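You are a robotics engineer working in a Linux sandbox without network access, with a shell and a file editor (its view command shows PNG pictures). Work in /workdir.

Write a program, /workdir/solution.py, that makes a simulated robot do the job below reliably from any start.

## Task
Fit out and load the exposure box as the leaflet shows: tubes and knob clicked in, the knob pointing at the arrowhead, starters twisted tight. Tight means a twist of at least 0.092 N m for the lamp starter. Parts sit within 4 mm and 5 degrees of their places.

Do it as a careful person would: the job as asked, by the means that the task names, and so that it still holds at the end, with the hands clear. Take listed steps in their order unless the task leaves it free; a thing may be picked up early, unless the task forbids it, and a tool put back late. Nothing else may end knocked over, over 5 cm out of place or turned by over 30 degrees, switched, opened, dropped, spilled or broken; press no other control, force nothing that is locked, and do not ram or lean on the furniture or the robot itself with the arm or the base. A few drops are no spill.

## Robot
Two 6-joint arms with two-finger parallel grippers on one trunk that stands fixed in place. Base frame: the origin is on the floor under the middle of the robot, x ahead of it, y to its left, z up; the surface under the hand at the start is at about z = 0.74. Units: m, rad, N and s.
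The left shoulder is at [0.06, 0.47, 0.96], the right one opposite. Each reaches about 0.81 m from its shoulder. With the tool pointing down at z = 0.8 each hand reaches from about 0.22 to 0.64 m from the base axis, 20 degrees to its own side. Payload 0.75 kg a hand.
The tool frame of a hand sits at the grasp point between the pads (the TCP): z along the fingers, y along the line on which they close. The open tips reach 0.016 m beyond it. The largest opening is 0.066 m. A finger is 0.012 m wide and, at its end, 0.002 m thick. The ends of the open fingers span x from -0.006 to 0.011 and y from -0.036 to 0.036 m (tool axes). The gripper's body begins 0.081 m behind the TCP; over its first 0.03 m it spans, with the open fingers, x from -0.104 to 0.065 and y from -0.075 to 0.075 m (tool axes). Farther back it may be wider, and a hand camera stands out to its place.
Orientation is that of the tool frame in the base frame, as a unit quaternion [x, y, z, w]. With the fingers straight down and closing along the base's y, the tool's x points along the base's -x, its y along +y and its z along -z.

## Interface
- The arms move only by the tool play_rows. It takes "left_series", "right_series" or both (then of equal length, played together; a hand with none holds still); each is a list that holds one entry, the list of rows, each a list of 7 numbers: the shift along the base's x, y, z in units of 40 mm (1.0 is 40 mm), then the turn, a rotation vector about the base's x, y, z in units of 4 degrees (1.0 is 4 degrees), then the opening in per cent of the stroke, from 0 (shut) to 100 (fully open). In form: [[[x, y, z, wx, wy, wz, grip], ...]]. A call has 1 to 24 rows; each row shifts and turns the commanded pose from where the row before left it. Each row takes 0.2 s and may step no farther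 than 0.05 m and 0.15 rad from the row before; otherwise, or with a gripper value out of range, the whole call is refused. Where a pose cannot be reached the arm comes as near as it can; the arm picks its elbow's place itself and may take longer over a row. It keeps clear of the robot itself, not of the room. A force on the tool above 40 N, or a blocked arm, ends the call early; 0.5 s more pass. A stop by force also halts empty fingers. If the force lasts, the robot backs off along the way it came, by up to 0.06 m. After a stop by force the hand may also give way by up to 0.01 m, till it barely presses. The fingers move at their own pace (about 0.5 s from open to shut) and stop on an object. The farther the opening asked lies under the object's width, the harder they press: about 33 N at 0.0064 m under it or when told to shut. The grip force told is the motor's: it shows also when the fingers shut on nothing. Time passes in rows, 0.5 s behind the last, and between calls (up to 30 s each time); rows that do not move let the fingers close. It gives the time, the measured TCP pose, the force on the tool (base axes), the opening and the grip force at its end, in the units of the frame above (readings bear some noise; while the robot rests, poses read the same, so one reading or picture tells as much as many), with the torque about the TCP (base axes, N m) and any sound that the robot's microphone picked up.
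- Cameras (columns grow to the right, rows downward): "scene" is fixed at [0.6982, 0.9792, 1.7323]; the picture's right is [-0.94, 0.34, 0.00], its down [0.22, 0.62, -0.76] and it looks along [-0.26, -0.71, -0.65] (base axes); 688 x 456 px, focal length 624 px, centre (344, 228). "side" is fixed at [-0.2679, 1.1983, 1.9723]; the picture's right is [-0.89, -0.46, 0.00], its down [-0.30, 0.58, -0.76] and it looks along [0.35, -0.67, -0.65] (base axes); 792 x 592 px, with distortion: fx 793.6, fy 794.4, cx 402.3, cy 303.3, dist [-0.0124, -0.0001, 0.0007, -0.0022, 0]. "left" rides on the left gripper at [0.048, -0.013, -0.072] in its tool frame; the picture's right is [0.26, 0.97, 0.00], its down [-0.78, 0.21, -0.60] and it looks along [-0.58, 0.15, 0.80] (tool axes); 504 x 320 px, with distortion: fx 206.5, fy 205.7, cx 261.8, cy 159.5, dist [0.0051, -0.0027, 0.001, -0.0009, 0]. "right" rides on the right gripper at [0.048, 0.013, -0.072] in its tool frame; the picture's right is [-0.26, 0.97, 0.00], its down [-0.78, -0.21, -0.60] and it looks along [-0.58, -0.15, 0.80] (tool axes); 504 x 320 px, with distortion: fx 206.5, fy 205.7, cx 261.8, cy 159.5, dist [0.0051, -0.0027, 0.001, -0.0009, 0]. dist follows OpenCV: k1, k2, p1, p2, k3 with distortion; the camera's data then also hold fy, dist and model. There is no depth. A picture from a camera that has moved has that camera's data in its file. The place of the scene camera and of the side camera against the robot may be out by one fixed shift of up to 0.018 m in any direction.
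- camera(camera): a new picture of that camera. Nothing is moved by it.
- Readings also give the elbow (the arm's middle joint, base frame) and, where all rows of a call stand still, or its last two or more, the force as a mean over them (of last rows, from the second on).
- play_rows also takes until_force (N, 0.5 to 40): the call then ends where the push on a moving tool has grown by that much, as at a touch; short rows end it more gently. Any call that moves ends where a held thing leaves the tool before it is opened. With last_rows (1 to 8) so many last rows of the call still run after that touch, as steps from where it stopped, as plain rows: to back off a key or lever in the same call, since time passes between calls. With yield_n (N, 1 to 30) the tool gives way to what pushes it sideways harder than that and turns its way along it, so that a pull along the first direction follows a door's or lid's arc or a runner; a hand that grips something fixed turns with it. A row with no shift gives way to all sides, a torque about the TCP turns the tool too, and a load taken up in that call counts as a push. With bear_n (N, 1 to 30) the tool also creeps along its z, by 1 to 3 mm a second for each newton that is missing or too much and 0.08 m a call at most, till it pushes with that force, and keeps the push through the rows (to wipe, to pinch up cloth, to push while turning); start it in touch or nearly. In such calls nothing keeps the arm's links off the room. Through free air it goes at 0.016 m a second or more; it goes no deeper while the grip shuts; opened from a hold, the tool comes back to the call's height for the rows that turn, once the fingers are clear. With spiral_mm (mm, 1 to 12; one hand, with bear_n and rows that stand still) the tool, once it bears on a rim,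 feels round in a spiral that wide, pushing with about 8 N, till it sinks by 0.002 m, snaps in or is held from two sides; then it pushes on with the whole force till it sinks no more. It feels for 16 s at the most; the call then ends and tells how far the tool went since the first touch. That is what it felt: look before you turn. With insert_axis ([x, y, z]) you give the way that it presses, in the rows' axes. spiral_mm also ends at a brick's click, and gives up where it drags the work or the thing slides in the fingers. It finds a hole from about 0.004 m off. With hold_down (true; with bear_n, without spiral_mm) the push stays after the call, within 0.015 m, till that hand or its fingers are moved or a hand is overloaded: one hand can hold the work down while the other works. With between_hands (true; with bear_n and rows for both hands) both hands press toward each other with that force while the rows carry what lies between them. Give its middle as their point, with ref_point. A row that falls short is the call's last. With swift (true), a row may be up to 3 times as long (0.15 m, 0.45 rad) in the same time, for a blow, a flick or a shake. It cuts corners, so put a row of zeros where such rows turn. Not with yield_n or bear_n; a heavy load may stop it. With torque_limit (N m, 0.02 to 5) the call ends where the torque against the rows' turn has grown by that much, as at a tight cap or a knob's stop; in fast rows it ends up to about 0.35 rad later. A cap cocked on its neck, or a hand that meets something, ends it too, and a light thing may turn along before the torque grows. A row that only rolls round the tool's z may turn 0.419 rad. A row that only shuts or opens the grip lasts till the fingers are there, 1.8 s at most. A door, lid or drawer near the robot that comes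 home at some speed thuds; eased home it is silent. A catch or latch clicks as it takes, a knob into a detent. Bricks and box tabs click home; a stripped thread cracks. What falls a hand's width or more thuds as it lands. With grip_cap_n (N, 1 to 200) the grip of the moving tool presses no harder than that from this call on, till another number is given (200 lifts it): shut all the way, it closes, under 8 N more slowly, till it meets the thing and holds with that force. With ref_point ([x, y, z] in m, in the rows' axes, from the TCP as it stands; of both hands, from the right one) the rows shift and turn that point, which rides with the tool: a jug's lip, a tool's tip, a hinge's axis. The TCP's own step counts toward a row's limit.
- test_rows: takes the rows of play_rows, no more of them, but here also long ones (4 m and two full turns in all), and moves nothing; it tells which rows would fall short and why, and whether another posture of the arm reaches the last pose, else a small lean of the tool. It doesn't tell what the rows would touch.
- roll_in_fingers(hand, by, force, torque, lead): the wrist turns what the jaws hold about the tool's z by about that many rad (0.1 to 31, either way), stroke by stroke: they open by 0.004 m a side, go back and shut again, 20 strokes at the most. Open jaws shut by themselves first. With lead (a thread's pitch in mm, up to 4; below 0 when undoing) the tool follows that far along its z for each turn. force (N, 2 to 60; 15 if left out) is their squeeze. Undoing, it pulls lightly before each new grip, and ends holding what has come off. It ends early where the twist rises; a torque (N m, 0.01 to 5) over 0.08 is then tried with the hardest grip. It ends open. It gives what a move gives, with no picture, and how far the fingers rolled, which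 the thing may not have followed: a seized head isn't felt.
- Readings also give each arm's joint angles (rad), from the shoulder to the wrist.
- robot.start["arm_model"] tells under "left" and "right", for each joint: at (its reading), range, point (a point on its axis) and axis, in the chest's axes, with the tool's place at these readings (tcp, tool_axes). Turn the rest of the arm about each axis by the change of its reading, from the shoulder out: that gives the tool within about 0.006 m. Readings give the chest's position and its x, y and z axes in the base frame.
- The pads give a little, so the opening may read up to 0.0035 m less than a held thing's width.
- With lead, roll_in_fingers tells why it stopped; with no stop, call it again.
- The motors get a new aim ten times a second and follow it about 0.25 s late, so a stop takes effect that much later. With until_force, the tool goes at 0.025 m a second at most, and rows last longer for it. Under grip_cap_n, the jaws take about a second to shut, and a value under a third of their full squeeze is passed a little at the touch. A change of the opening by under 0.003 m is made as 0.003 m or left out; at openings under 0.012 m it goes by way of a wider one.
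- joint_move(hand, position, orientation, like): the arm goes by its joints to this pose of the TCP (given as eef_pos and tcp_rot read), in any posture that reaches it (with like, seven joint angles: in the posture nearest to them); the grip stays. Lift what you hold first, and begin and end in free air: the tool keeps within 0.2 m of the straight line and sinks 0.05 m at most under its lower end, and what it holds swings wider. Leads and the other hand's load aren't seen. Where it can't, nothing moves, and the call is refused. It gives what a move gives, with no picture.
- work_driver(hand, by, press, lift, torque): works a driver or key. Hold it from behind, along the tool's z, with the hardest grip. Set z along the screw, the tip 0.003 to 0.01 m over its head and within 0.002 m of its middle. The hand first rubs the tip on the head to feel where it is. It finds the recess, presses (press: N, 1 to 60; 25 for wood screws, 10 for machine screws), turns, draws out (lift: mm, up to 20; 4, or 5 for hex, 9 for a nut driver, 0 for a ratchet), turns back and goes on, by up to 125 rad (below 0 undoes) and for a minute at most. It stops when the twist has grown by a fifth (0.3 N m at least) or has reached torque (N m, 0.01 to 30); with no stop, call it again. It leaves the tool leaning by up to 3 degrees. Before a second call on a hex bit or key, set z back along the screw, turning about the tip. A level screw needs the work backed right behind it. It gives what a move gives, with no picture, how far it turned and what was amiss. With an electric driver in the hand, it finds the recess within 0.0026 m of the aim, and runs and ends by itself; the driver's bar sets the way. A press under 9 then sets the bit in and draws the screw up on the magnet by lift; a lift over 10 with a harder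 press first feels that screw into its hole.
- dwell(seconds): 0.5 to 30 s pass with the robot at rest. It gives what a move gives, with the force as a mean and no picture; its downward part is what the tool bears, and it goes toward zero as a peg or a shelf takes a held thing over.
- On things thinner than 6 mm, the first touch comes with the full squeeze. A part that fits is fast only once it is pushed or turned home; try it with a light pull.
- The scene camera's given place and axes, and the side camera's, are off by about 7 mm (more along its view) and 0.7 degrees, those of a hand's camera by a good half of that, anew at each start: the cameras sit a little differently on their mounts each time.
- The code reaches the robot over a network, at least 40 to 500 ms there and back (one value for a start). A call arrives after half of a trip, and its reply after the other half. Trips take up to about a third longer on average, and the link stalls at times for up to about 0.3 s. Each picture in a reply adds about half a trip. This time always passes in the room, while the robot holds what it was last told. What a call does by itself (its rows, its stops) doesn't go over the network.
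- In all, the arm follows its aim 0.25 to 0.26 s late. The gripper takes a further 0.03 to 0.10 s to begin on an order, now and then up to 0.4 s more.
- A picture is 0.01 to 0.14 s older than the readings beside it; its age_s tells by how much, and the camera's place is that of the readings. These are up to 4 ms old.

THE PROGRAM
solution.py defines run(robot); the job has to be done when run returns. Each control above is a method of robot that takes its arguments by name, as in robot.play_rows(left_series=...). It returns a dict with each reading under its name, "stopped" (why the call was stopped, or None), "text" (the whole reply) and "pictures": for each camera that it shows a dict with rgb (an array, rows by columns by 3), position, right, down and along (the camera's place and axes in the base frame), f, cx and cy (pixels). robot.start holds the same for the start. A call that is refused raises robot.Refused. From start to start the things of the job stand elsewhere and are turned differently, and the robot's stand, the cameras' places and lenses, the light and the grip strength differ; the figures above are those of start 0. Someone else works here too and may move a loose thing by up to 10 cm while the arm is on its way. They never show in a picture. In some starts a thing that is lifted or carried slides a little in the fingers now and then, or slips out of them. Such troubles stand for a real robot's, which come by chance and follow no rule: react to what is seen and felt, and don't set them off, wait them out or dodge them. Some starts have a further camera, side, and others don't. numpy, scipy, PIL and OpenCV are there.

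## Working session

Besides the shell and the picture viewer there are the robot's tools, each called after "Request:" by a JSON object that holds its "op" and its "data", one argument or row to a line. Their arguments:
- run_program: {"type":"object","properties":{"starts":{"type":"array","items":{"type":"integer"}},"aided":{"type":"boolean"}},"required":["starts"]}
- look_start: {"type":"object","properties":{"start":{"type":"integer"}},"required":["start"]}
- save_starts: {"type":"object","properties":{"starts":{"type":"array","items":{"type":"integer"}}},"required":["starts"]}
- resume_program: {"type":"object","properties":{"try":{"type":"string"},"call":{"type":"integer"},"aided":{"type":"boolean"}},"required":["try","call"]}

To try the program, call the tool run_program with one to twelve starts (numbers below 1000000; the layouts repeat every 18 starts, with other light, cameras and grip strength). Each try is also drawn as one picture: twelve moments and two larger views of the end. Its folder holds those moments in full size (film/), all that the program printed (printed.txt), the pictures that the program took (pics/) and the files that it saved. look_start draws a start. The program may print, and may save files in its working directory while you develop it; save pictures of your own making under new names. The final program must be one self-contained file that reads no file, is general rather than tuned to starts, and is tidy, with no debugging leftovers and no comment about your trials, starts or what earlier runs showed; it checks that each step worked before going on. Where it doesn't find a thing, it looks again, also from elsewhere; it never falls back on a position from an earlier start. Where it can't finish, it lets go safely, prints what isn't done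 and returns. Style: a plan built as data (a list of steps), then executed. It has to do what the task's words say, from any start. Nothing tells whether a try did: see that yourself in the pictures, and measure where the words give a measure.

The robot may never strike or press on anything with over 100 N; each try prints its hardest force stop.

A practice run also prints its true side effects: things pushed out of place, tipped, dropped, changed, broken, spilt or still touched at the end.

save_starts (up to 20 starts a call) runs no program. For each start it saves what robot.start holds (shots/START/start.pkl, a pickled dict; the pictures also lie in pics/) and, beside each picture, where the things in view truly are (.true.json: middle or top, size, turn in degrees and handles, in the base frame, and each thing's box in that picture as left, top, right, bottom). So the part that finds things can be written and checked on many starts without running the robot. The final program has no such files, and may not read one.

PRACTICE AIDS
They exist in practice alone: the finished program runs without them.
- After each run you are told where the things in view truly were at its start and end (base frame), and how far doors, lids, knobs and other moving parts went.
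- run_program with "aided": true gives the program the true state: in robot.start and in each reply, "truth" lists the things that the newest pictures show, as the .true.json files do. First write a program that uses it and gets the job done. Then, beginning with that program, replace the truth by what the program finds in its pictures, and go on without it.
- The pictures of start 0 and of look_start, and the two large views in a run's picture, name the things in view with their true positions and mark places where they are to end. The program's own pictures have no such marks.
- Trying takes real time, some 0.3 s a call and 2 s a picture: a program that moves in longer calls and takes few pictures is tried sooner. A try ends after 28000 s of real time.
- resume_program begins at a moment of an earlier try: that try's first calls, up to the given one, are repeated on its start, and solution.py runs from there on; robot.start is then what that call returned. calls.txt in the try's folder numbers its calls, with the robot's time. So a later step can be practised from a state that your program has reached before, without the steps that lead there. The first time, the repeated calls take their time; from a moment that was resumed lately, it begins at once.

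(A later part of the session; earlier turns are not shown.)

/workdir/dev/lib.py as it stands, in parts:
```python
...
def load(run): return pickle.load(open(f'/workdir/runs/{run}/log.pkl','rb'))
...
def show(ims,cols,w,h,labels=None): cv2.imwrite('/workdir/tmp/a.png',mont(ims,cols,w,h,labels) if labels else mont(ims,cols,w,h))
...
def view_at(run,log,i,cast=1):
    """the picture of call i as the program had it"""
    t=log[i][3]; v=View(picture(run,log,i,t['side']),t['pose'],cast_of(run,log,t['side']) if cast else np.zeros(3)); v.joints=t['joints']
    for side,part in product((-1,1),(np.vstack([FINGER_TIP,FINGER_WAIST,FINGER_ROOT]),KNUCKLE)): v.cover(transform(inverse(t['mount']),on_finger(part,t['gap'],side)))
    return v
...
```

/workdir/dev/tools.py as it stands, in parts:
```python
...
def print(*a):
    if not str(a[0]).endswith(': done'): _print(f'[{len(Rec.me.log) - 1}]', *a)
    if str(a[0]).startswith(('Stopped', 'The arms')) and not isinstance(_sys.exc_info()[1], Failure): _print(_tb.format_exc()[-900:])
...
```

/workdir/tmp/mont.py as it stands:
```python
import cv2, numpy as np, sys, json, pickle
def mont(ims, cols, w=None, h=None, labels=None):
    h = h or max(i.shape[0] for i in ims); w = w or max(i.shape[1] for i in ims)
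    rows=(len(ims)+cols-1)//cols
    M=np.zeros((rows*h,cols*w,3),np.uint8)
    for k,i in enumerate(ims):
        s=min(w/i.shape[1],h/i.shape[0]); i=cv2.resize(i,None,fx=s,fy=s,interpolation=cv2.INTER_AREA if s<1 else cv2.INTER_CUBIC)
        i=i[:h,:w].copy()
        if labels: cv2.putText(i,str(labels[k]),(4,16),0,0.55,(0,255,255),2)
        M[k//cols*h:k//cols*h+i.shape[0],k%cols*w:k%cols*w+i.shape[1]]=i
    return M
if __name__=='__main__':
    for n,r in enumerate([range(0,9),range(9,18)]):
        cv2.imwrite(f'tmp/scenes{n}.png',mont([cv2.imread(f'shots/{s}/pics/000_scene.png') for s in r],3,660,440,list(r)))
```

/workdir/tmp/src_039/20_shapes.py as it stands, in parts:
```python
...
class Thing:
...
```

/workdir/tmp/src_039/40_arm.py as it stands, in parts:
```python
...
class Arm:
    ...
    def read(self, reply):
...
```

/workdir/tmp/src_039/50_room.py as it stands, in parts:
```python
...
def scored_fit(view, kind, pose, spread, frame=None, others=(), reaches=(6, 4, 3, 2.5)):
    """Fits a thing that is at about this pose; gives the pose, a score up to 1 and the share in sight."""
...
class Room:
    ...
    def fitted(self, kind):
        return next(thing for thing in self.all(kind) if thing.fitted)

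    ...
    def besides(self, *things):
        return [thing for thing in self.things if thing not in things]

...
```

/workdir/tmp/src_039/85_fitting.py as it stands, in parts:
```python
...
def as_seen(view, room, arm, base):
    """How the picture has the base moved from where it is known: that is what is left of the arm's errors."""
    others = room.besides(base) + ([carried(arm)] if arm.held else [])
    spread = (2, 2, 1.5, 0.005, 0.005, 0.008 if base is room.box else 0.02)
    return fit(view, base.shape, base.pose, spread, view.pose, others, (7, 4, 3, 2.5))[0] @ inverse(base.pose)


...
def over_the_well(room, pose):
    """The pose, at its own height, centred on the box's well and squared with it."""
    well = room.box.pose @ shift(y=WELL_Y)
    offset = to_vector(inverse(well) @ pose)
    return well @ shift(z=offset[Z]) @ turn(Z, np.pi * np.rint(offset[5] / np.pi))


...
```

Request:
{"op": "run_program", "data": {
  "starts": [1008,1010,1013,1016,1024,1025],
  "aided": false
}}

```text
start 1008: the program ran to its end; ended at 780 s after 445 calls; force stops 0; side effects: none; picture: runs/040_start1008/film.png
truly, at the start (base frame, m): framed glass middle [0.557, 0.316, 0.749], turned -170.0 degrees; pink coated screen middle [0.288, 0.374, 0.754], turned 105.0 degrees; pressure pad middle [0.236, -0.295, 0.765], turned -94.0 degrees; red ring weight middle [0.486, -0.538, 0.75], turned -110.0 degrees; red ring weight middle [0.26, -0.442, 0.75], turned -105.0 degrees; lamp tube middle [0.445, -0.353, 0.753], turned -111.0 degrees; lamp starter middle [0.312, -0.279, 0.75], turned 87.0 degrees; lamp tube middle [0.479, -0.366, 0.753], turned -111.0 degrees; lamp starter middle [0.354, -0.256, 0.758], turned -60.0 degrees; lamp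 tube middle [0.61, -0.426, 0.748], turned 88.0 degrees; lamp starter middle [0.374, -0.393, 0.75], turned -161.0 degrees; timer knob middle [0.355, -0.517, 0.748], turned 97.0 degrees; exposure box middle [0.385, -0.049, 0.767], turned -90.0 degrees; exposure leaflet middle [0.631, -0.058, 0.873], turned -92.0 degrees; tube rest middle [0.479, -0.366, 0.746], turned -111.0 degrees
truly, at the end (base frame, m): framed glass middle [0.384, -0.001, 0.795], turned -90.0 degrees; pink coated screen middle [0.384, 0.001, 0.805], turned -90.0 degrees; pressure pad middle [0.384, 0.0, 0.818], turned -89.0 degrees; red ring weight middle [0.385, -0.042, 0.824], turned -50.0 degrees; red ring weight middle [0.383, 0.042, 0.824], turned 160.0 degrees; lamp tube middle [0.427, 0.0, 0.762], turned -90.0 degrees; lamp starter middle [0.395, -0.142, 0.78], turned -158.0 degrees; lamp tube middle [0.385, 0.0, 0.762], turned -90.0 degrees; lamp starter middle [0.44, -0.142, 0.78], turned -159.0 degrees; lamp tube middle [0.343, 0.0, 0.762], turned 90.0 degrees; lamp starter middle [0.35, -0.142, 0.78], turned -155.0 degrees; timer knob middle [0.327, -0.183, 0.783], turned -90.0 degrees; tube rest middle [0.474, -0.364, 0.746], turned -111.0 degrees
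tube 1: done
tube 2: done
tube 3: done
starter 1: done
starter 2: done
starter 3: done
knob: done
glass: done
screen: done
pad: done
weight 1: done
weight 2: done
centring: done

start 1010: the program ran to its end; ended at 1060 s after 555 calls; force stops 0; side effects: none; picture: runs/040_start1010/film.png
truly, at the start (base frame, m): framed glass middle [0.612, 0.403, 0.749], turned 145.0 degrees; pink coated screen middle [0.369, 0.373, 0.754], turned -78.0 degrees; pressure pad middle [0.335, -0.187, 0.765], turned -88.0 degrees; red ring weight middle [0.337, -0.34, 0.75], turned -173.0 degrees; red ring weight middle [0.38, -0.439, 0.75], turned -30.0 degrees; lamp tube middle [0.552, -0.25, 0.753], turned -68.0 degrees; lamp starter middle [0.464, -0.145, 0.75], turned 67.0 degrees; lamp tube middle [0.586, -0.237, 0.753], turned -68.0 degrees; lamp starter middle [0.421, -0.289, 0.75], turned 151.0 degrees; lamp tube middle [0.619, -0.223, 0.753], turned -68.0 degrees; lamp starter middle [0.49, -0.242, 0.758], turned -97.0 degrees; timer knob middle [0.509, -0.367, 0.748], turned -20.0 degrees; tube rest middle [0.586, -0.237, 0.746], turned -68.0 degrees; exposure box middle [0.485, 0.051, 0.767], turned -90.0 degrees
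truly, at the end (base frame, m): framed glass middle [0.484, 0.101, 0.795], turned -90.0 degrees; pink coated screen middle [0.484, 0.101, 0.805], turned -90.0 degrees; pressure pad middle [0.485, 0.101, 0.818], turned -90.0 degrees; red ring weight middle [0.486, 0.143, 0.824], turned -134.0 degrees; red ring weight middle [0.485, 0.059, 0.824], turned 161.0 degrees; lamp tube middle [0.443, 0.1, 0.762], turned 90.0 degrees; lamp starter middle [0.54, -0.042, 0.78], turned -142.0 degrees; lamp tube middle [0.485, 0.1, 0.762], turned 90.0 degrees; lamp starter middle [0.45, -0.042, 0.78], turned -134.0 degrees; lamp tube middle [0.527, 0.1, 0.762], turned 90.0 degrees; lamp starter middle [0.495, -0.042, 0.78], turned 179.0 degrees; timer knob middle [0.427, -0.083, 0.783], turned -90.0 degrees
tube 1: done
tube 2, attempt 1: the fingers did not shut on the tube
tube 2: done
tube 3: done
starter 1: done
starter 2: done
starter 3: done
knob: done
glass: done
screen: done
pad: done
weight 1: done
weight 2: done
centring: done

start 1013: the program ran to its end; ended at 1112 s after 576 calls; force stops 0; side effects: none; picture: runs/040_start1013/film.png
truly, at the start (base frame, m): framed glass middle [0.666, 0.438, 0.749], turned -150.0 degrees; pink coated screen middle [0.336, 0.359, 0.754], turned -61.0 degrees; pressure pad middle [0.284, -0.175, 0.765], turned -97.0 degrees; red ring weight middle [0.362, -0.411, 0.75], turned 175.0 degrees; red ring weight middle [0.368, -0.349, 0.75], turned -90.0 degrees; lamp tube middle [0.511, -0.207, 0.753], turned -100.0 degrees; lamp starter middle [0.415, -0.168, 0.75], turned -163.0 degrees; lamp tube middle [0.547, -0.213, 0.753], turned -100.0 degrees; lamp starter middle [0.374, -0.257, 0.75],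 turned 159.0 degrees; lamp tube middle [0.687, -0.326, 0.748], turned 116.0 degrees; lamp starter middle [0.459, -0.32, 0.758], turned -101.0 degrees; timer knob middle [0.514, -0.362, 0.748], turned 151.0 degrees; tube rest middle [0.547, -0.214, 0.746], turned -100.0 degrees; exposure box middle [0.435, 0.051, 0.767], turned -90.0 degrees
truly, at the end (base frame, m): framed glass middle [0.434, 0.101, 0.795], turned -90.0 degrees; pink coated screen middle [0.435, 0.101, 0.805], turned -91.0 degrees; pressure pad middle [0.435, 0.102, 0.818], turned -90.0 degrees; red ring weight middle [0.434, 0.06, 0.824], turned 69.0 degrees; red ring weight middle [0.435, 0.144, 0.824], turned -142.0 degrees; lamp tube middle [0.477, 0.1, 0.762], turned -90.0 degrees; lamp starter middle [0.489, -0.042, 0.78], turned 153.0 degrees; lamp tube middle [0.435, 0.1, 0.762], turned -90.0 degrees; lamp starter middle [0.444, -0.042, 0.78], turned 176.0 degrees; lamp tube middle [0.393, 0.1, 0.762], turned 90.0 degrees; lamp starter middle [0.399, -0.042, 0.78], turned 172.0 degrees; timer knob middle [0.376, -0.083, 0.783], turned -91.0 degrees
tube 1: done
tube 2: done
tube 3: done
starter 1: done
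starter 2: done
starter 3: done
knob: done
glass: done
screen: done
pad, attempt 1: the pad is 2.4 mm and 0.6 degrees off
pad: done
weight 1: done
weight 2: done
centring: done

start 1016: the program ran to its end; ended at 835 s after 488 calls; force stops 0; side effects: none; picture: runs/040_start1016/film.png
truly, at the start (base frame, m): framed glass middle [0.551, 0.42, 0.749], turned -126.0 degrees; pink coated screen middle [0.281, 0.45, 0.754], turned -89.0 degrees; pressure pad middle [0.269, -0.324, 0.765], turned -134.0 degrees; red ring weight middle [0.294, -0.5, 0.75], turned -45.0 degrees; red ring weight middle [0.314, -0.155, 0.75], turned 124.0 degrees; lamp tube middle [0.449, -0.254, 0.753], turned -89.0 degrees; lamp starter middle [0.496, -0.138, 0.75], turned 94.0 degrees; lamp tube middle [0.569, -0.221, 0.748], turned 94.0 degrees; lamp starter middle [0.406, -0.154, 0.758], turned -97.0 degrees; lamp tube middle [0.547, -0.378, 0.748], turned 5.0 degrees; lamp starter middle [0.382, -0.325, 0.75], turned 51.0 degrees; timer knob middle [0.422, -0.419, 0.748], turned 168.0 degrees; exposure box middle [0.385, 0.051, 0.767], turned -90.0 degrees; tube rest middle [0.486, -0.253, 0.746], turned -89.0 degrees; exposure leaflet middle [0.732, 0.033, 0.873], turned -96.0 degrees
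truly, at the end (base frame, m): framed glass middle [0.385, 0.099, 0.795], turned -90.0 degrees; pink coated screen middle [0.385, 0.1, 0.805], turned 89.0 degrees; pressure pad middle [0.385, 0.099, 0.818], turned 89.0 degrees; red ring weight middle [0.386, 0.14, 0.824], turned -101.0 degrees; red ring weight middle [0.384, 0.057, 0.824], turned 78.0 degrees; lamp tube middle [0.385, 0.1, 0.762], turned 90.0 degrees; lamp starter middle [0.44, -0.042, 0.78], turned -158.0 degrees; lamp tube middle [0.427, 0.1, 0.762], turned 90.0 degrees; lamp starter middle [0.395, -0.042, 0.78], turned 102.0 degrees; lamp tube middle [0.343, 0.1, 0.762], turned -90.0 degrees; lamp starter middle [0.35, -0.042, 0.78], turned -133.0 degrees; timer knob middle [0.326, -0.083, 0.783], turned -88.0 degrees; tube rest middle [0.483, -0.253, 0.746], turned -89.0 degrees
tube 1: done
tube 2: done
tube 3: done
starter 1: done
starter 2: done
starter 3: done
knob: done
glass: done
screen: done
pad: done
weight 1: done
weight 2: done
centring: done

start 1024: the program ran to its end; ended at 1049 s after 558 calls; force stops 0; side effects: none; picture: runs/040_start1024/film.png
truly, at the start (base frame, m): framed glass middle [0.503, 0.417, 0.749], turned -89.0 degrees; pink coated screen middle [0.285, 0.464, 0.754], turned -71.0 degrees; pressure pad middle [0.23, -0.065, 0.765], turned -91.0 degrees; red ring weight middle [0.245, -0.376, 0.75], turned -172.0 degrees; red ring weight middle [0.36, -0.401, 0.75], turned 65.0 degrees; lamp tube middle [0.448, -0.2, 0.753], turned -90.0 degrees; lamp starter middle [0.359, -0.111, 0.75], turned -34.0 degrees; lamp tube middle [0.484, -0.2, 0.753], turned -90.0 degrees; lamp starter middle [0.326, -0.188, 0.75], turned -25.0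 degrees; lamp tube middle [0.656, -0.164, 0.748], turned 89.0 degrees; lamp starter middle [0.288, -0.246, 0.75], turned 10.0 degrees; timer knob middle [0.32, -0.335, 0.748], turned -42.0 degrees; exposure box middle [0.385, 0.101, 0.767], turned -90.0 degrees; tube rest middle [0.485, -0.2, 0.746], turned -90.0 degrees; exposure leaflet middle [0.705, 0.23, 0.873], turned -89.0 degrees
truly, at the end (base frame, m): framed glass middle [0.386, 0.149, 0.795], turned -90.0 degrees; pink coated screen middle [0.385, 0.149, 0.805], turned -90.0 degrees; pressure pad middle [0.385, 0.148, 0.818], turned 90.0 degrees; red ring weight middle [0.385, 0.19, 0.824], turned -36.0 degrees; red ring weight middle [0.385, 0.107, 0.824], turned -90.0 degrees; lamp tube middle [0.427, 0.15, 0.762], turned 90.0 degrees; lamp starter middle [0.44, 0.008, 0.78], turned 75.0 degrees; lamp tube middle [0.385, 0.15, 0.762], turned 90.0 degrees; lamp starter middle [0.395, 0.008, 0.78], turned 62.0 degrees; lamp tube middle [0.343, 0.15, 0.762], turned 90.0 degrees; lamp starter middle [0.35, 0.008, 0.78], turned 74.0 degrees; timer knob middle [0.327, -0.033, 0.783], turned -90.0 degrees; tube rest middle [0.483, -0.201, 0.746], turned -90.0 degrees
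tube 1: done
tube 2: done
tube 3: done
starter 1: done
starter 2: done
starter 3: done
knob: done
glass: done
screen: done
pad: done
weight 1: done
weight 2: done
centring, attempt 1: the pad does not show in its place
centring, attempt 2: the pad or the screen was 3.9 mm off
centring: done

start 1025: the program ran to its end; ended at 814 s after 468 calls; force stops 0; side effects: none; picture: runs/040_start1025/film.png
truly, at the start (base frame, m): framed glass middle [0.521, 0.287, 0.749], turned 84.0 degrees; pink coated screen middle [0.306, 0.414, 0.754], turned -8.0 degrees; pressure pad middle [0.238, -0.312, 0.765], turned -88.0 degrees; red ring weight middle [0.464, -0.545, 0.75], turned -51.0 degrees; red ring weight middle [0.312, -0.505, 0.75], turned 82.0 degrees; lamp tube middle [0.448, -0.35, 0.753], turned -90.0 degrees; lamp starter middle [0.457, -0.233, 0.75], turned 91.0 degrees; lamp tube middle [0.614, -0.365, 0.748], turned -61.0 degrees; lamp starter middle [0.326, -0.298, 0.75], turned 159.0 degrees; lamp tube middle [0.52, -0.35, 0.753], turned -90.0 degrees; lamp starter middle [0.336, -0.364, 0.758], turned -115.0 degrees; timer knob middle [0.298, -0.431, 0.748], turned 159.0 degrees; exposure box middle [0.385, -0.049, 0.767], turned -90.0 degrees; tube rest middle [0.485, -0.35, 0.746], turned -90.0 degrees; exposure leaflet middle [0.687, -0.065, 0.873], turned -96.0 degrees
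truly, at the end (base frame, m): framed glass middle [0.384, -0.001, 0.795], turned -90.0 degrees; pink coated screen middle [0.385, -0.001, 0.805], turned -90.0 degrees; pressure pad middle [0.385, 0.0, 0.818], turned -90.0 degrees; red ring weight middle [0.385, -0.042, 0.824], turned 33.0 degrees; red ring weight middle [0.385, 0.043, 0.824], turned -1.0 degrees; lamp tube middle [0.427, 0.0, 0.762], turned -90.0 degrees; lamp starter middle [0.44, -0.142, 0.78], turned 169.0 degrees; lamp tube middle [0.343, 0.0, 0.762], turned 90.0 degrees; lamp starter middle [0.395, -0.142, 0.78], turned -139.0 degrees; lamp tube middle [0.385, 0.0, 0.762], turned -90.0 degrees; lamp starter middle [0.35, -0.142, 0.78], turned 166.0 degrees; timer knob middle [0.327, -0.183, 0.783], turned -90.0 degrees; tube rest middle [0.484, -0.35, 0.746], turned -90.0 degrees
tube 1: done
tube 2: done
tube 3: done
starter 1: done
starter 2: done
starter 3: done
knob: done
glass: done
screen: done
pad: done
weight 1: done
weight 2: done
centring: done
```

View /workdir/runs/040_start1024/film.png

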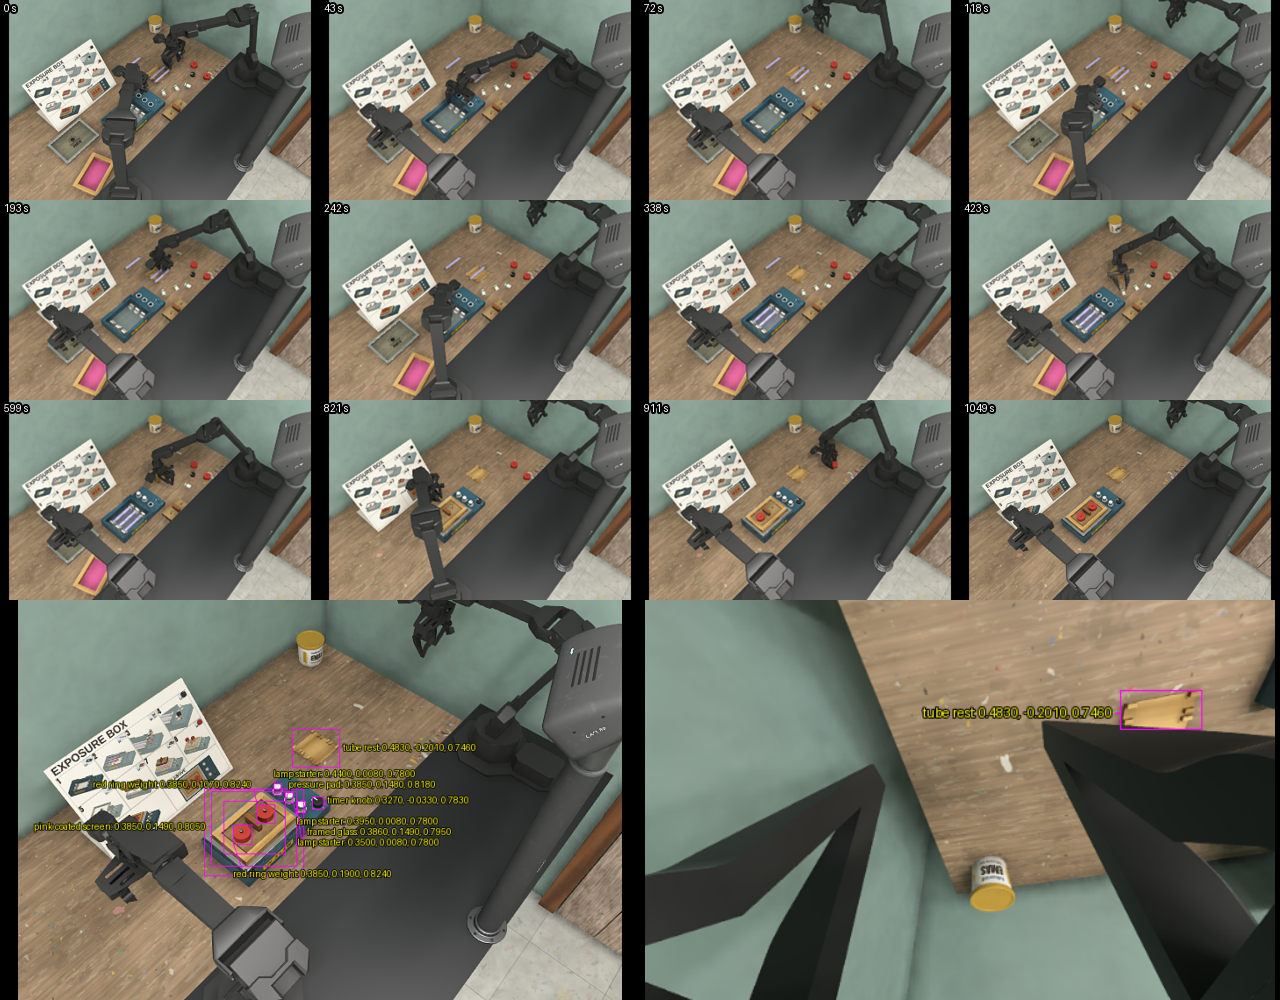

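```bash
cd /workdir/runs/040_start1024 && ls | head; ls pics | tail -40 | tr '\n' ' '; tail -62 calls.txt | cut -c1-150 | grep -n camera; head -c 600 calls.txt; cat pics/$(ls pics | grep json | tail -1)
```

```text
calls.txt
film
film.png
pics
printed.txt
solution.py
513_left.json 513_left.png 518_left.json 518_left.png 530_left.json 530_left.png 533_right.json 533_right.png 542_right.json 542_right.png 554_right.json 554_right.png 557_right.json 557_right.png 559_right.json 559_right.png 562_right.json 562_right.png 566_right.json 566_right.png 568_right.json 568_right.png 571_right.json 571_right.png 573_right.json 573_right.png 575_right.json 575_right.png 578_left.json 578_left.png 599_left.json 599_left.png 601_left.json 601_left.png 603_left.json 603_left.png 605_left.json 605_left.png 607_left.json 607_left.png 8:504 940.7 s camera
11:507 951.6 s camera
13:509 956.4 s camera
15:511 960.0 s camera
19:515 967.5 s camera
21:517 971.5 s camera
24:520 982.5 s camera
26:522 987.2 s camera
28:524 990.9 s camera
31:527 1001.2 s camera
51:547 1027.6 s camera
53:549 1030.5 s camera
55:551 1033.0 s camera
57:553 1037.2 s camera
59:555 1041.5 s camera
1 3.3 s play_rows
2 6.6 s play_rows
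3 12.1 s play_rows
4 14.3 s play_rows
5 14.5 s camera
6 21.3 s play_rows
7 22.6 s play_rows
8 22.8 s camera
9 25.3 s play_rows
10 25.7 s camera
11 28.4 s play_rows
12 28.6 s camera
13 31.9 s play_rows
14 32.1 s camera
15 35.6 s play_rows
16 35.8 s camera
17 39.4 s play_rows
18 39.6 s camera
19 42.9 s play_rows
20 43.1 s camera
21 49.2 s play_rows
22 53.7 s play_rows
23 53.9 s camera
24 58.0 s play_rows
25 58.2 s camera
26 61.0 s play_rows
27 61.2 s camera
28 65.8 s play_rows
29 66.0 s camera
30 69.0 s play_rows
31 69.2 s camera
32 72.0 s play_rows
33 72.2 s {"position": [0.3878, 0.0504, 1.0133], "right": [-0.999, 0.0363, 0.0243], "down": [0.0425, 0.9348, 0.3529], "along": [-0.0098, 0.3535, -0.9353], "f": 206.5, "cx": 261.8, "cy": 159.5, "fy": 205.7, "dist": [0.0051, -0.0027, 0.001, -0.0009, 0], "model": "radial", "age_s": 0.045}
```

```bash
cd /workdir && python - <<'E'
exec(open('/workdir/dev/lib.py').read())
fs=['554_right','557_right','559_right','562_right','571_right','573_right','575_right','599_left','603_left']
show([cv2.imread(f'runs/040_start1024/pics/{f}.png') for f in fs],3,504,320,fs)
E
cat > tmp/t135.py <<'E'
exec(open('/workdir/dev/lib.py').read())
np.set_printoptions(precision=2)
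from multiprocessing import Pool
class A: held=None
def job(run):
    try: log=load(run)
    except Exception: return []
    out=[]; idx=[i for i,e in enumerate(log) if e[0]=='camera' and e[3].get('step')=='centring' and 'true_up' in e[3]['stack'] and 'hover' not in e[3]['stack']][:3]
    for i in idx:
        t=log[i][3]; room=Room(); room.things=[Thing(*x) for x in t['things']]; v=view_at(run,log,i); moved=as_seen(v,room,A,room.box); s=[]
        for k in('pad','screen'):
            th=room.fitted(k); s.append(scored_fit(v,k,moved@over_the_well(room,th.pose),(3,3,2,.02,.02,.08),None,room.besides(th),(9,6,4,3,2.5))[1])
        out.append((run,i,*s))
    return out
R=sum(Pool(2).map(job,[r for r in sorted(os.listdir('/workdir/runs')) if r>='028']),[])
S=np.array([r[2:] for r in R]); print(len(R),np.percentile(S,[0,1,5,25,50,75],axis=0).T)
for r in sorted(R,key=lambda r:r[2])[:8]: print(r)
E
python tmp/t135.py
```

```text
159 [[0.12 0.14 0.16 0.29 0.36 0.42]
 [0.28 0.32 0.43 0.51 0.55 0.6 ]]
('036_start700018', 599, np.float64(0.12260092776799164), np.float64(0.5539450663736425))
('028_start205', 438, np.float64(0.13813191614915651), np.float64(0.6180071297865615))
('034_start5008', 522, np.float64(0.14567444007408414), np.float64(0.5284597220199461))
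('038_start354', 527, np.float64(0.14959382452278933), np.float64(0.5545514190901806))
('036_start700018', 601, np.float64(0.15443484900057472), np.float64(0.49132880344110735))
('033_start219', 485, np.float64(0.1575596365408525), np.float64(0.6483532660477986))
('030_start204', 591, np.float64(0.15806998434087505), np.float64(0.6698314612490364))
('033_start221', 523, np.float64(0.16032945226217085), np.float64(0.6006625477139846))
```

View /workdir/tmp/a.png

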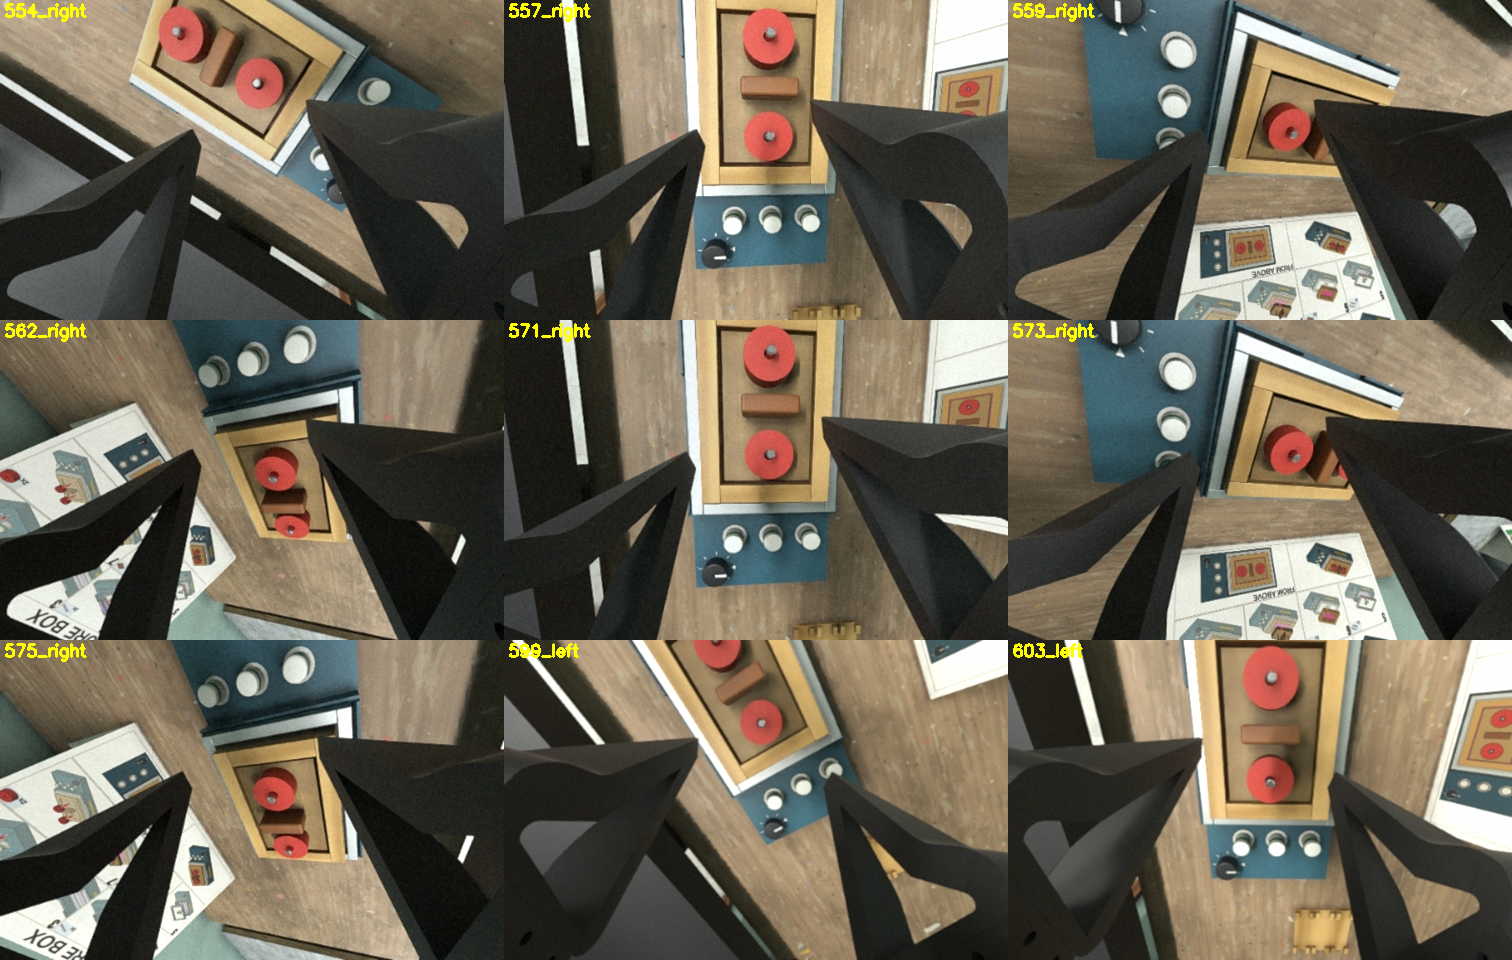

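Request:
{"op": "run_program", "data": {
  "starts": [2017,2019,2022,2023,2027,2030],
  "aided": false
}}

```text
start 2017: the program ran to its end; ended at 955 s after 471 calls; force stops 0; side effects: none; picture: runs/041_start2017/film.png
truly, at the start (base frame, m): framed glass middle [0.539, 0.394, 0.749], turned 14.0 degrees; pink coated screen middle [0.288, 0.298, 0.754], turned -114.0 degrees; pressure pad middle [0.252, -0.292, 0.765], turned -92.0 degrees; red ring weight middle [0.254, -0.405, 0.75], turned -91.0 degrees; red ring weight middle [0.388, -0.385, 0.75], turned -72.0 degrees; lamp tube middle [0.45, -0.306, 0.753], turned -90.0 degrees; lamp starter middle [0.529, -0.138, 0.75], turned 102.0 degrees; lamp tube middle [0.486, -0.307, 0.753], turned -90.0 degrees; lamp starter middle [0.454, -0.206, 0.758], turned -117.0 degrees; lamp tube middle [0.632, -0.306, 0.748], turned 110.0 degrees; lamp starter middle [0.386, -0.227, 0.75], turned -9.0 degrees; timer knob middle [0.484, -0.479, 0.748], turned -92.0 degrees; exposure box middle [0.385, 0.001, 0.767], turned -90.0 degrees; tube rest middle [0.487, -0.307, 0.746], turned -90.0 degrees; exposure leaflet middle [0.665, 0.037, 0.873], turned -92.0 degrees
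truly, at the end (base frame, m): framed glass middle [0.385, 0.049, 0.795], turned -90.0 degrees; pink coated screen middle [0.385, 0.048, 0.805], turned 90.0 degrees; pressure pad middle [0.384, 0.048, 0.818], turned 90.0 degrees; red ring weight middle [0.383, 0.006, 0.824], turned -173.0 degrees; red ring weight middle [0.384, 0.09, 0.824], turned -173.0 degrees; lamp tube middle [0.427, 0.05, 0.762], turned -90.0 degrees; lamp starter middle [0.44, -0.092, 0.78], turned -170.0 degrees; lamp tube middle [0.385, 0.05, 0.762], turned -90.0 degrees; lamp starter middle [0.395, -0.092, 0.78], turned 144.0 degrees; lamp tube middle [0.343, 0.05, 0.762], turned -90.0 degrees; lamp starter middle [0.35, -0.092, 0.78], turned 175.0 degrees; timer knob middle [0.327, -0.133, 0.783], turned -89.0 degrees; tube rest middle [0.486, -0.307, 0.746], turned -90.0 degrees
tube 1: done
tube 2: done
tube 3: done
starter 1: done
starter 2: done
starter 3: done
knob: done
glass: done
screen: done
pad: done
weight 1: done
weight 2, attempt 1: the weight slipped from the fingers
weight 2: done
centring: done

start 2019: the program ran to its end; ended at 976 s after 526 calls; force stops 0; side effects: none; picture: runs/041_start2019/film.png
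truly, at the start (base frame, m): framed glass middle [0.649, 0.422, 0.749], turned 77.0 degrees; pink coated screen middle [0.427, 0.395, 0.754], turned -81.0 degrees; pressure pad middle [0.306, -0.217, 0.765], turned -123.0 degrees; red ring weight middle [0.282, -0.342, 0.75], turned -9.0 degrees; red ring weight middle [0.632, -0.327, 0.75], turned 166.0 degrees; lamp tube middle [0.483, -0.281, 0.753], turned -92.0 degrees; lamp starter middle [0.563, -0.134, 0.75], turned -155.0 degrees; lamp tube middle [0.519, -0.282, 0.753], turned -92.0 degrees; lamp starter middle [0.499, -0.153, 0.758], turned -102.0 degrees; lamp tube middle [0.555, -0.284, 0.753], turned -92.0 degrees; lamp starter middle [0.408, -0.242, 0.75], turned 18.0 degrees; timer knob middle [0.437, -0.383, 0.748], turned -17.0 degrees; exposure box middle [0.435, 0.051, 0.767], turned -90.0 degrees; tube rest middle [0.52, -0.282, 0.746], turned -92.0 degrees; exposure leaflet middle [0.728, -0.016, 0.873], turned -85.0 degrees
truly, at the end (base frame, m): framed glass middle [0.436, 0.099, 0.795], turned -90.0 degrees; pink coated screen middle [0.436, 0.101, 0.805], turned -89.0 degrees; pressure pad middle [0.435, 0.1, 0.818], turned -90.0 degrees; red ring weight middle [0.435, 0.142, 0.824], turned 6.0 degrees; red ring weight middle [0.436, 0.058, 0.824], turned -144.0 degrees; lamp tube middle [0.477, 0.1, 0.762], turned -90.0 degrees; lamp starter middle [0.445, -0.042, 0.78], turned 41.0 degrees; lamp tube middle [0.435, 0.1, 0.762], turned -90.0 degrees; lamp starter middle [0.49, -0.042, 0.78], turned 166.0 degrees; lamp tube middle [0.393, 0.1, 0.762], turned -90.0 degrees; lamp starter middle [0.4, -0.042, 0.78], turned 101.0 degrees; timer knob middle [0.377, -0.083, 0.783],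 turned -90.0 degrees; tube rest middle [0.519, -0.283, 0.746], turned -92.0 degrees
tube 1: done
tube 2: done
tube 3: done
starter 1: done
starter 2: done
starter 3: done
knob: done
glass: done
screen: done
pad: done
weight 1: done
weight 2: done
centring: done

start 2022: the program ran to its end; ended at 1082 s after 583 calls; force stops 0; side effects: none; picture: runs/041_start2022/film.png
truly, at the start (base frame, m): framed glass middle [0.701, 0.44, 0.749], turned 157.0 degrees; pink coated screen middle [0.417, 0.52, 0.754], turned 114.0 degrees; pressure pad middle [0.343, -0.192, 0.765], turned 106.0 degrees; red ring weight middle [0.539, -0.321, 0.75], turned -105.0 degrees; red ring weight middle [0.337, 0.077, 0.75], turned -70.0 degrees; lamp tube middle [0.554, -0.2, 0.753], turned -86.0 degrees; lamp starter middle [0.442, -0.133, 0.75], turned 56.0 degrees; lamp tube middle [0.59, -0.197, 0.753], turned -86.0 degrees; lamp starter middle [0.596, -0.1, 0.75], turned -173.0 degrees; lamp tube middle [0.689, -0.226, 0.748], turned 93.0 degrees; lamp starter middle [0.494, -0.23, 0.75], turned 98.0 degrees; timer knob middle [0.44, -0.292, 0.748], turned 98.0 degrees; exposure box middle [0.485, 0.101, 0.767], turned -90.0 degrees; tube rest middle [0.59, -0.197, 0.746], turned -86.0 degrees
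truly, at the end (base frame, m): framed glass middle [0.485, 0.15, 0.795], turned -90.0 degrees; pink coated screen middle [0.484, 0.151, 0.805], turned -90.0 degrees; pressure pad middle [0.485, 0.15, 0.818], turned 89.0 degrees; red ring weight middle [0.485, 0.108, 0.824], turned -55.0 degrees; red ring weight middle [0.485, 0.193, 0.824], turned -85.0 degrees; lamp tube middle [0.527, 0.15, 0.762], turned -90.0 degrees; lamp starter middle [0.495, 0.008, 0.78], turned 80.0 degrees; lamp tube middle [0.485, 0.15, 0.762], turned -90.0 degrees; lamp starter middle [0.54, 0.008, 0.78], turned 96.0 degrees; lamp tube middle [0.443, 0.15, 0.762], turned 90.0 degrees; lamp starter middle [0.45, 0.008, 0.78], turned -176.0 degrees; timer knob middle [0.427, -0.033, 0.783], turned -90.0 degrees
tube 1: done
tube 2: done
tube 3: done
starter 1: done
starter 2: done
starter 3: done
knob: done
glass: done
screen: done
pad: done
weight 1: done
weight 2: done
centring: done

start 2023: the program ran to its end; ended at 928 s after 489 calls; force stops 0; side effects: none; picture: runs/041_start2023/film.png
truly, at the start (base frame, m): framed glass middle [0.573, 0.377, 0.749], turned -99.0 degrees; pink coated screen middle [0.353, 0.364, 0.754], turned 59.0 degrees; pressure pad middle [0.247, -0.282, 0.765], turned 94.0 degrees; red ring weight middle [0.351, -0.401, 0.75], turned 47.0 degrees; red ring weight middle [0.524, -0.444, 0.75], turned -93.0 degrees; lamp tube middle [0.433, -0.322, 0.753], turned -74.0 degrees; lamp starter middle [0.344, -0.202, 0.75], turned -147.0 degrees; lamp tube middle [0.468, -0.312, 0.753], turned -74.0 degrees; lamp starter middle [0.459, -0.208, 0.758], turned -78.0 degrees; lamp tube middle [0.654, -0.293, 0.748], turned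 85.0 degrees; lamp starter middle [0.335, -0.325, 0.75], turned 77.0 degrees; timer knob middle [0.459, -0.474, 0.748], turned -46.0 degrees; exposure box middle [0.385, 0.001, 0.767], turned -90.0 degrees; tube rest middle [0.468, -0.312, 0.746], turned -74.0 degrees; exposure leaflet middle [0.744, 0.009, 0.873], turned -91.0 degrees
truly, at the end (base frame, m): framed glass middle [0.385, 0.049, 0.795], turned -90.0 degrees; pink coated screen middle [0.385, 0.049, 0.805], turned -90.0 degrees; pressure pad middle [0.385, 0.048, 0.818], turned -90.0 degrees; red ring weight middle [0.386, 0.007, 0.824], turned 90.0 degrees; red ring weight middle [0.384, 0.089, 0.824], turned 97.0 degrees; lamp tube middle [0.385, 0.05, 0.762], turned 90.0 degrees; lamp starter middle [0.395, -0.092, 0.78], turned -169.0 degrees; lamp tube middle [0.427, 0.05, 0.762], turned -90.0 degrees; lamp starter middle [0.44, -0.092, 0.78], turned -170.0 degrees; lamp tube middle [0.343, 0.05, 0.762], turned 90.0 degrees; lamp starter middle [0.35, -0.092, 0.78], turned -139.0 degrees; timer knob middle [0.327, -0.133, 0.783], turned -89.0 degrees; tube rest middle [0.466, -0.313, 0.746], turned -74.0 degrees
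tube 1: done
tube 2: done
tube 3: done
starter 1: done
starter 2: done
starter 3: done
knob: done
glass, attempt 1: the glass is 4.4 mm and 2.0 degrees off
glass: done
screen: done
pad: done
weight 1: done
weight 2: done
centring: done

start 2027: the program ran to its end; ended at 1061 s after 609 calls; force stops 0; side effects: none; picture: runs/041_start2027/film.png
truly, at the start (base frame, m): framed glass middle [0.66, 0.432, 0.749], turned 13.0 degrees; pink coated screen middle [0.417, 0.382, 0.754], turned -75.0 degrees; pressure pad middle [0.352, -0.217, 0.765], turned -2.0 degrees; red ring weight middle [0.326, -0.421, 0.75], turned 73.0 degrees; red ring weight middle [0.461, -0.309, 0.75], turned -157.0 degrees; lamp tube middle [0.55, -0.211, 0.753], turned -100.0 degrees; lamp starter middle [0.424, -0.123, 0.75], turned 28.0 degrees; lamp tube middle [0.585, -0.217, 0.753], turned -100.0 degrees; lamp starter middle [0.545, -0.106, 0.75], turned -171.0 degrees; lamp tube middle [0.621, -0.223, 0.753], turned -100.0 degrees; lamp starter middle [0.449, -0.195, 0.758], turned -88.0 degrees; timer knob middle [0.344, -0.319, 0.748], turned 178.0 degrees; exposure box middle [0.485, 0.101, 0.767], turned -90.0 degrees; tube rest middle [0.586, -0.217, 0.746], turned -100.0 degrees
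truly, at the end (base frame, m): framed glass middle [0.485, 0.151, 0.795], turned -90.0 degrees; pink coated screen middle [0.485, 0.152, 0.805], turned -90.0 degrees; pressure pad middle [0.485, 0.151, 0.818], turned -89.0 degrees; red ring weight middle [0.486, 0.108, 0.824], turned 132.0 degrees; red ring weight middle [0.485, 0.192, 0.824], turned -113.0 degrees; lamp tube middle [0.527, 0.15, 0.762], turned 90.0 degrees; lamp starter middle [0.494, 0.008, 0.78], turned 165.0 degrees; lamp tube middle [0.485, 0.15, 0.762], turned -90.0 degrees; lamp starter middle [0.539, 0.008, 0.78], turned -141.0 degrees; lamp tube middle [0.443, 0.15, 0.762], turned -90.0 degrees; lamp starter middle [0.449, 0.008, 0.78], turned -152.0 degrees; timer knob middle [0.426, -0.033, 0.783], turned -90.0 degrees
tube 1, attempt 1: the fingers did not shut on the tube
tube 1: done
tube 2: done
tube 3: done
starter 1: done
starter 2: done
starter 3: done
knob: done
glass: done
screen: done
pad: done
weight 1: done
weight 2, attempt 1: the weight slipped out of the fingers
weight 2: done
centring: done

start 2030: the program ran to its end; ended at 1066 s after 583 calls; force stops 0; side effects: none; picture: runs/041_start2030/film.png
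truly, at the start (base frame, m): framed glass middle [0.602, 0.465, 0.749], turned -112.0 degrees; pink coated screen middle [0.399, 0.359, 0.754], turned -84.0 degrees; pressure pad middle [0.376, -0.213, 0.765], turned -84.0 degrees; red ring weight middle [0.304, -0.359, 0.75], turned -121.0 degrees; red ring weight middle [0.55, -0.378, 0.75], turned 98.0 degrees; lamp tube middle [0.544, -0.265, 0.753], turned -94.0 degrees; lamp starter middle [0.518, -0.151, 0.75], turned -7.0 degrees; lamp tube middle [0.58, -0.268, 0.753], turned -94.0 degrees; lamp starter middle [0.597, -0.167, 0.75], turned -17.0 degrees; lamp tube middle [0.616, -0.271, 0.753], turned -94.0 degrees; lamp starter middle [0.495, -0.247, 0.758], turned -71.0 degrees; timer knob middle [0.482, -0.412, 0.748], turned 150.0 degrees; exposure box middle [0.485, 0.051, 0.767], turned -90.0 degrees; tube rest middle [0.581, -0.268, 0.746], turned -94.0 degrees; exposure leaflet middle [0.758, -0.019, 0.873], turned -92.0 degrees
truly, at the end (base frame, m): framed glass middle [0.485, 0.099, 0.795], turned -90.0 degrees; pink coated screen middle [0.485, 0.098, 0.805], turned -90.0 degrees; pressure pad middle [0.484, 0.099, 0.818], turned -90.0 degrees; red ring weight middle [0.484, 0.058, 0.824], turned 52.0 degrees; red ring weight middle [0.485, 0.14, 0.824], turned 143.0 degrees; lamp tube middle [0.527, 0.099, 0.762], turned -90.0 degrees; lamp starter middle [0.539, -0.043, 0.78], turned -12.0 degrees; lamp tube middle [0.485, 0.1, 0.762], turned -90.0 degrees; lamp starter middle [0.494, -0.042, 0.78], turned -167.0 degrees; lamp tube middle [0.443, 0.1, 0.762], turned -90.0 degrees; lamp starter middle [0.449, -0.042, 0.78], turned -148.0 degrees; timer knob middle [0.426, -0.083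, 0.783], turned -90.0 degrees
tube 1: done
tube 2: done
tube 3: done
starter 1: done
starter 2: done
starter 3: done
knob: done
glass: done
screen: done
pad: done
weight 1: done
weight 2: done
centring: done
```

```bash
cd /workdir && cmp solution.py tmp/solution_039.py && echo same && wc -l solution.py && python -c "import ast;ast.parse(open('solution.py').read());print('parses')" && grep -n -i -E "truth|open\(|pickle|imwrite|imread|np\.load|np\.save|debug|TODO" solution.py | head -20; ls -d */ | head -60
```

```text
same
2025 solution.py
parses
dev/
pics/
runs/
shots/
src/
start0/
tmp/
```

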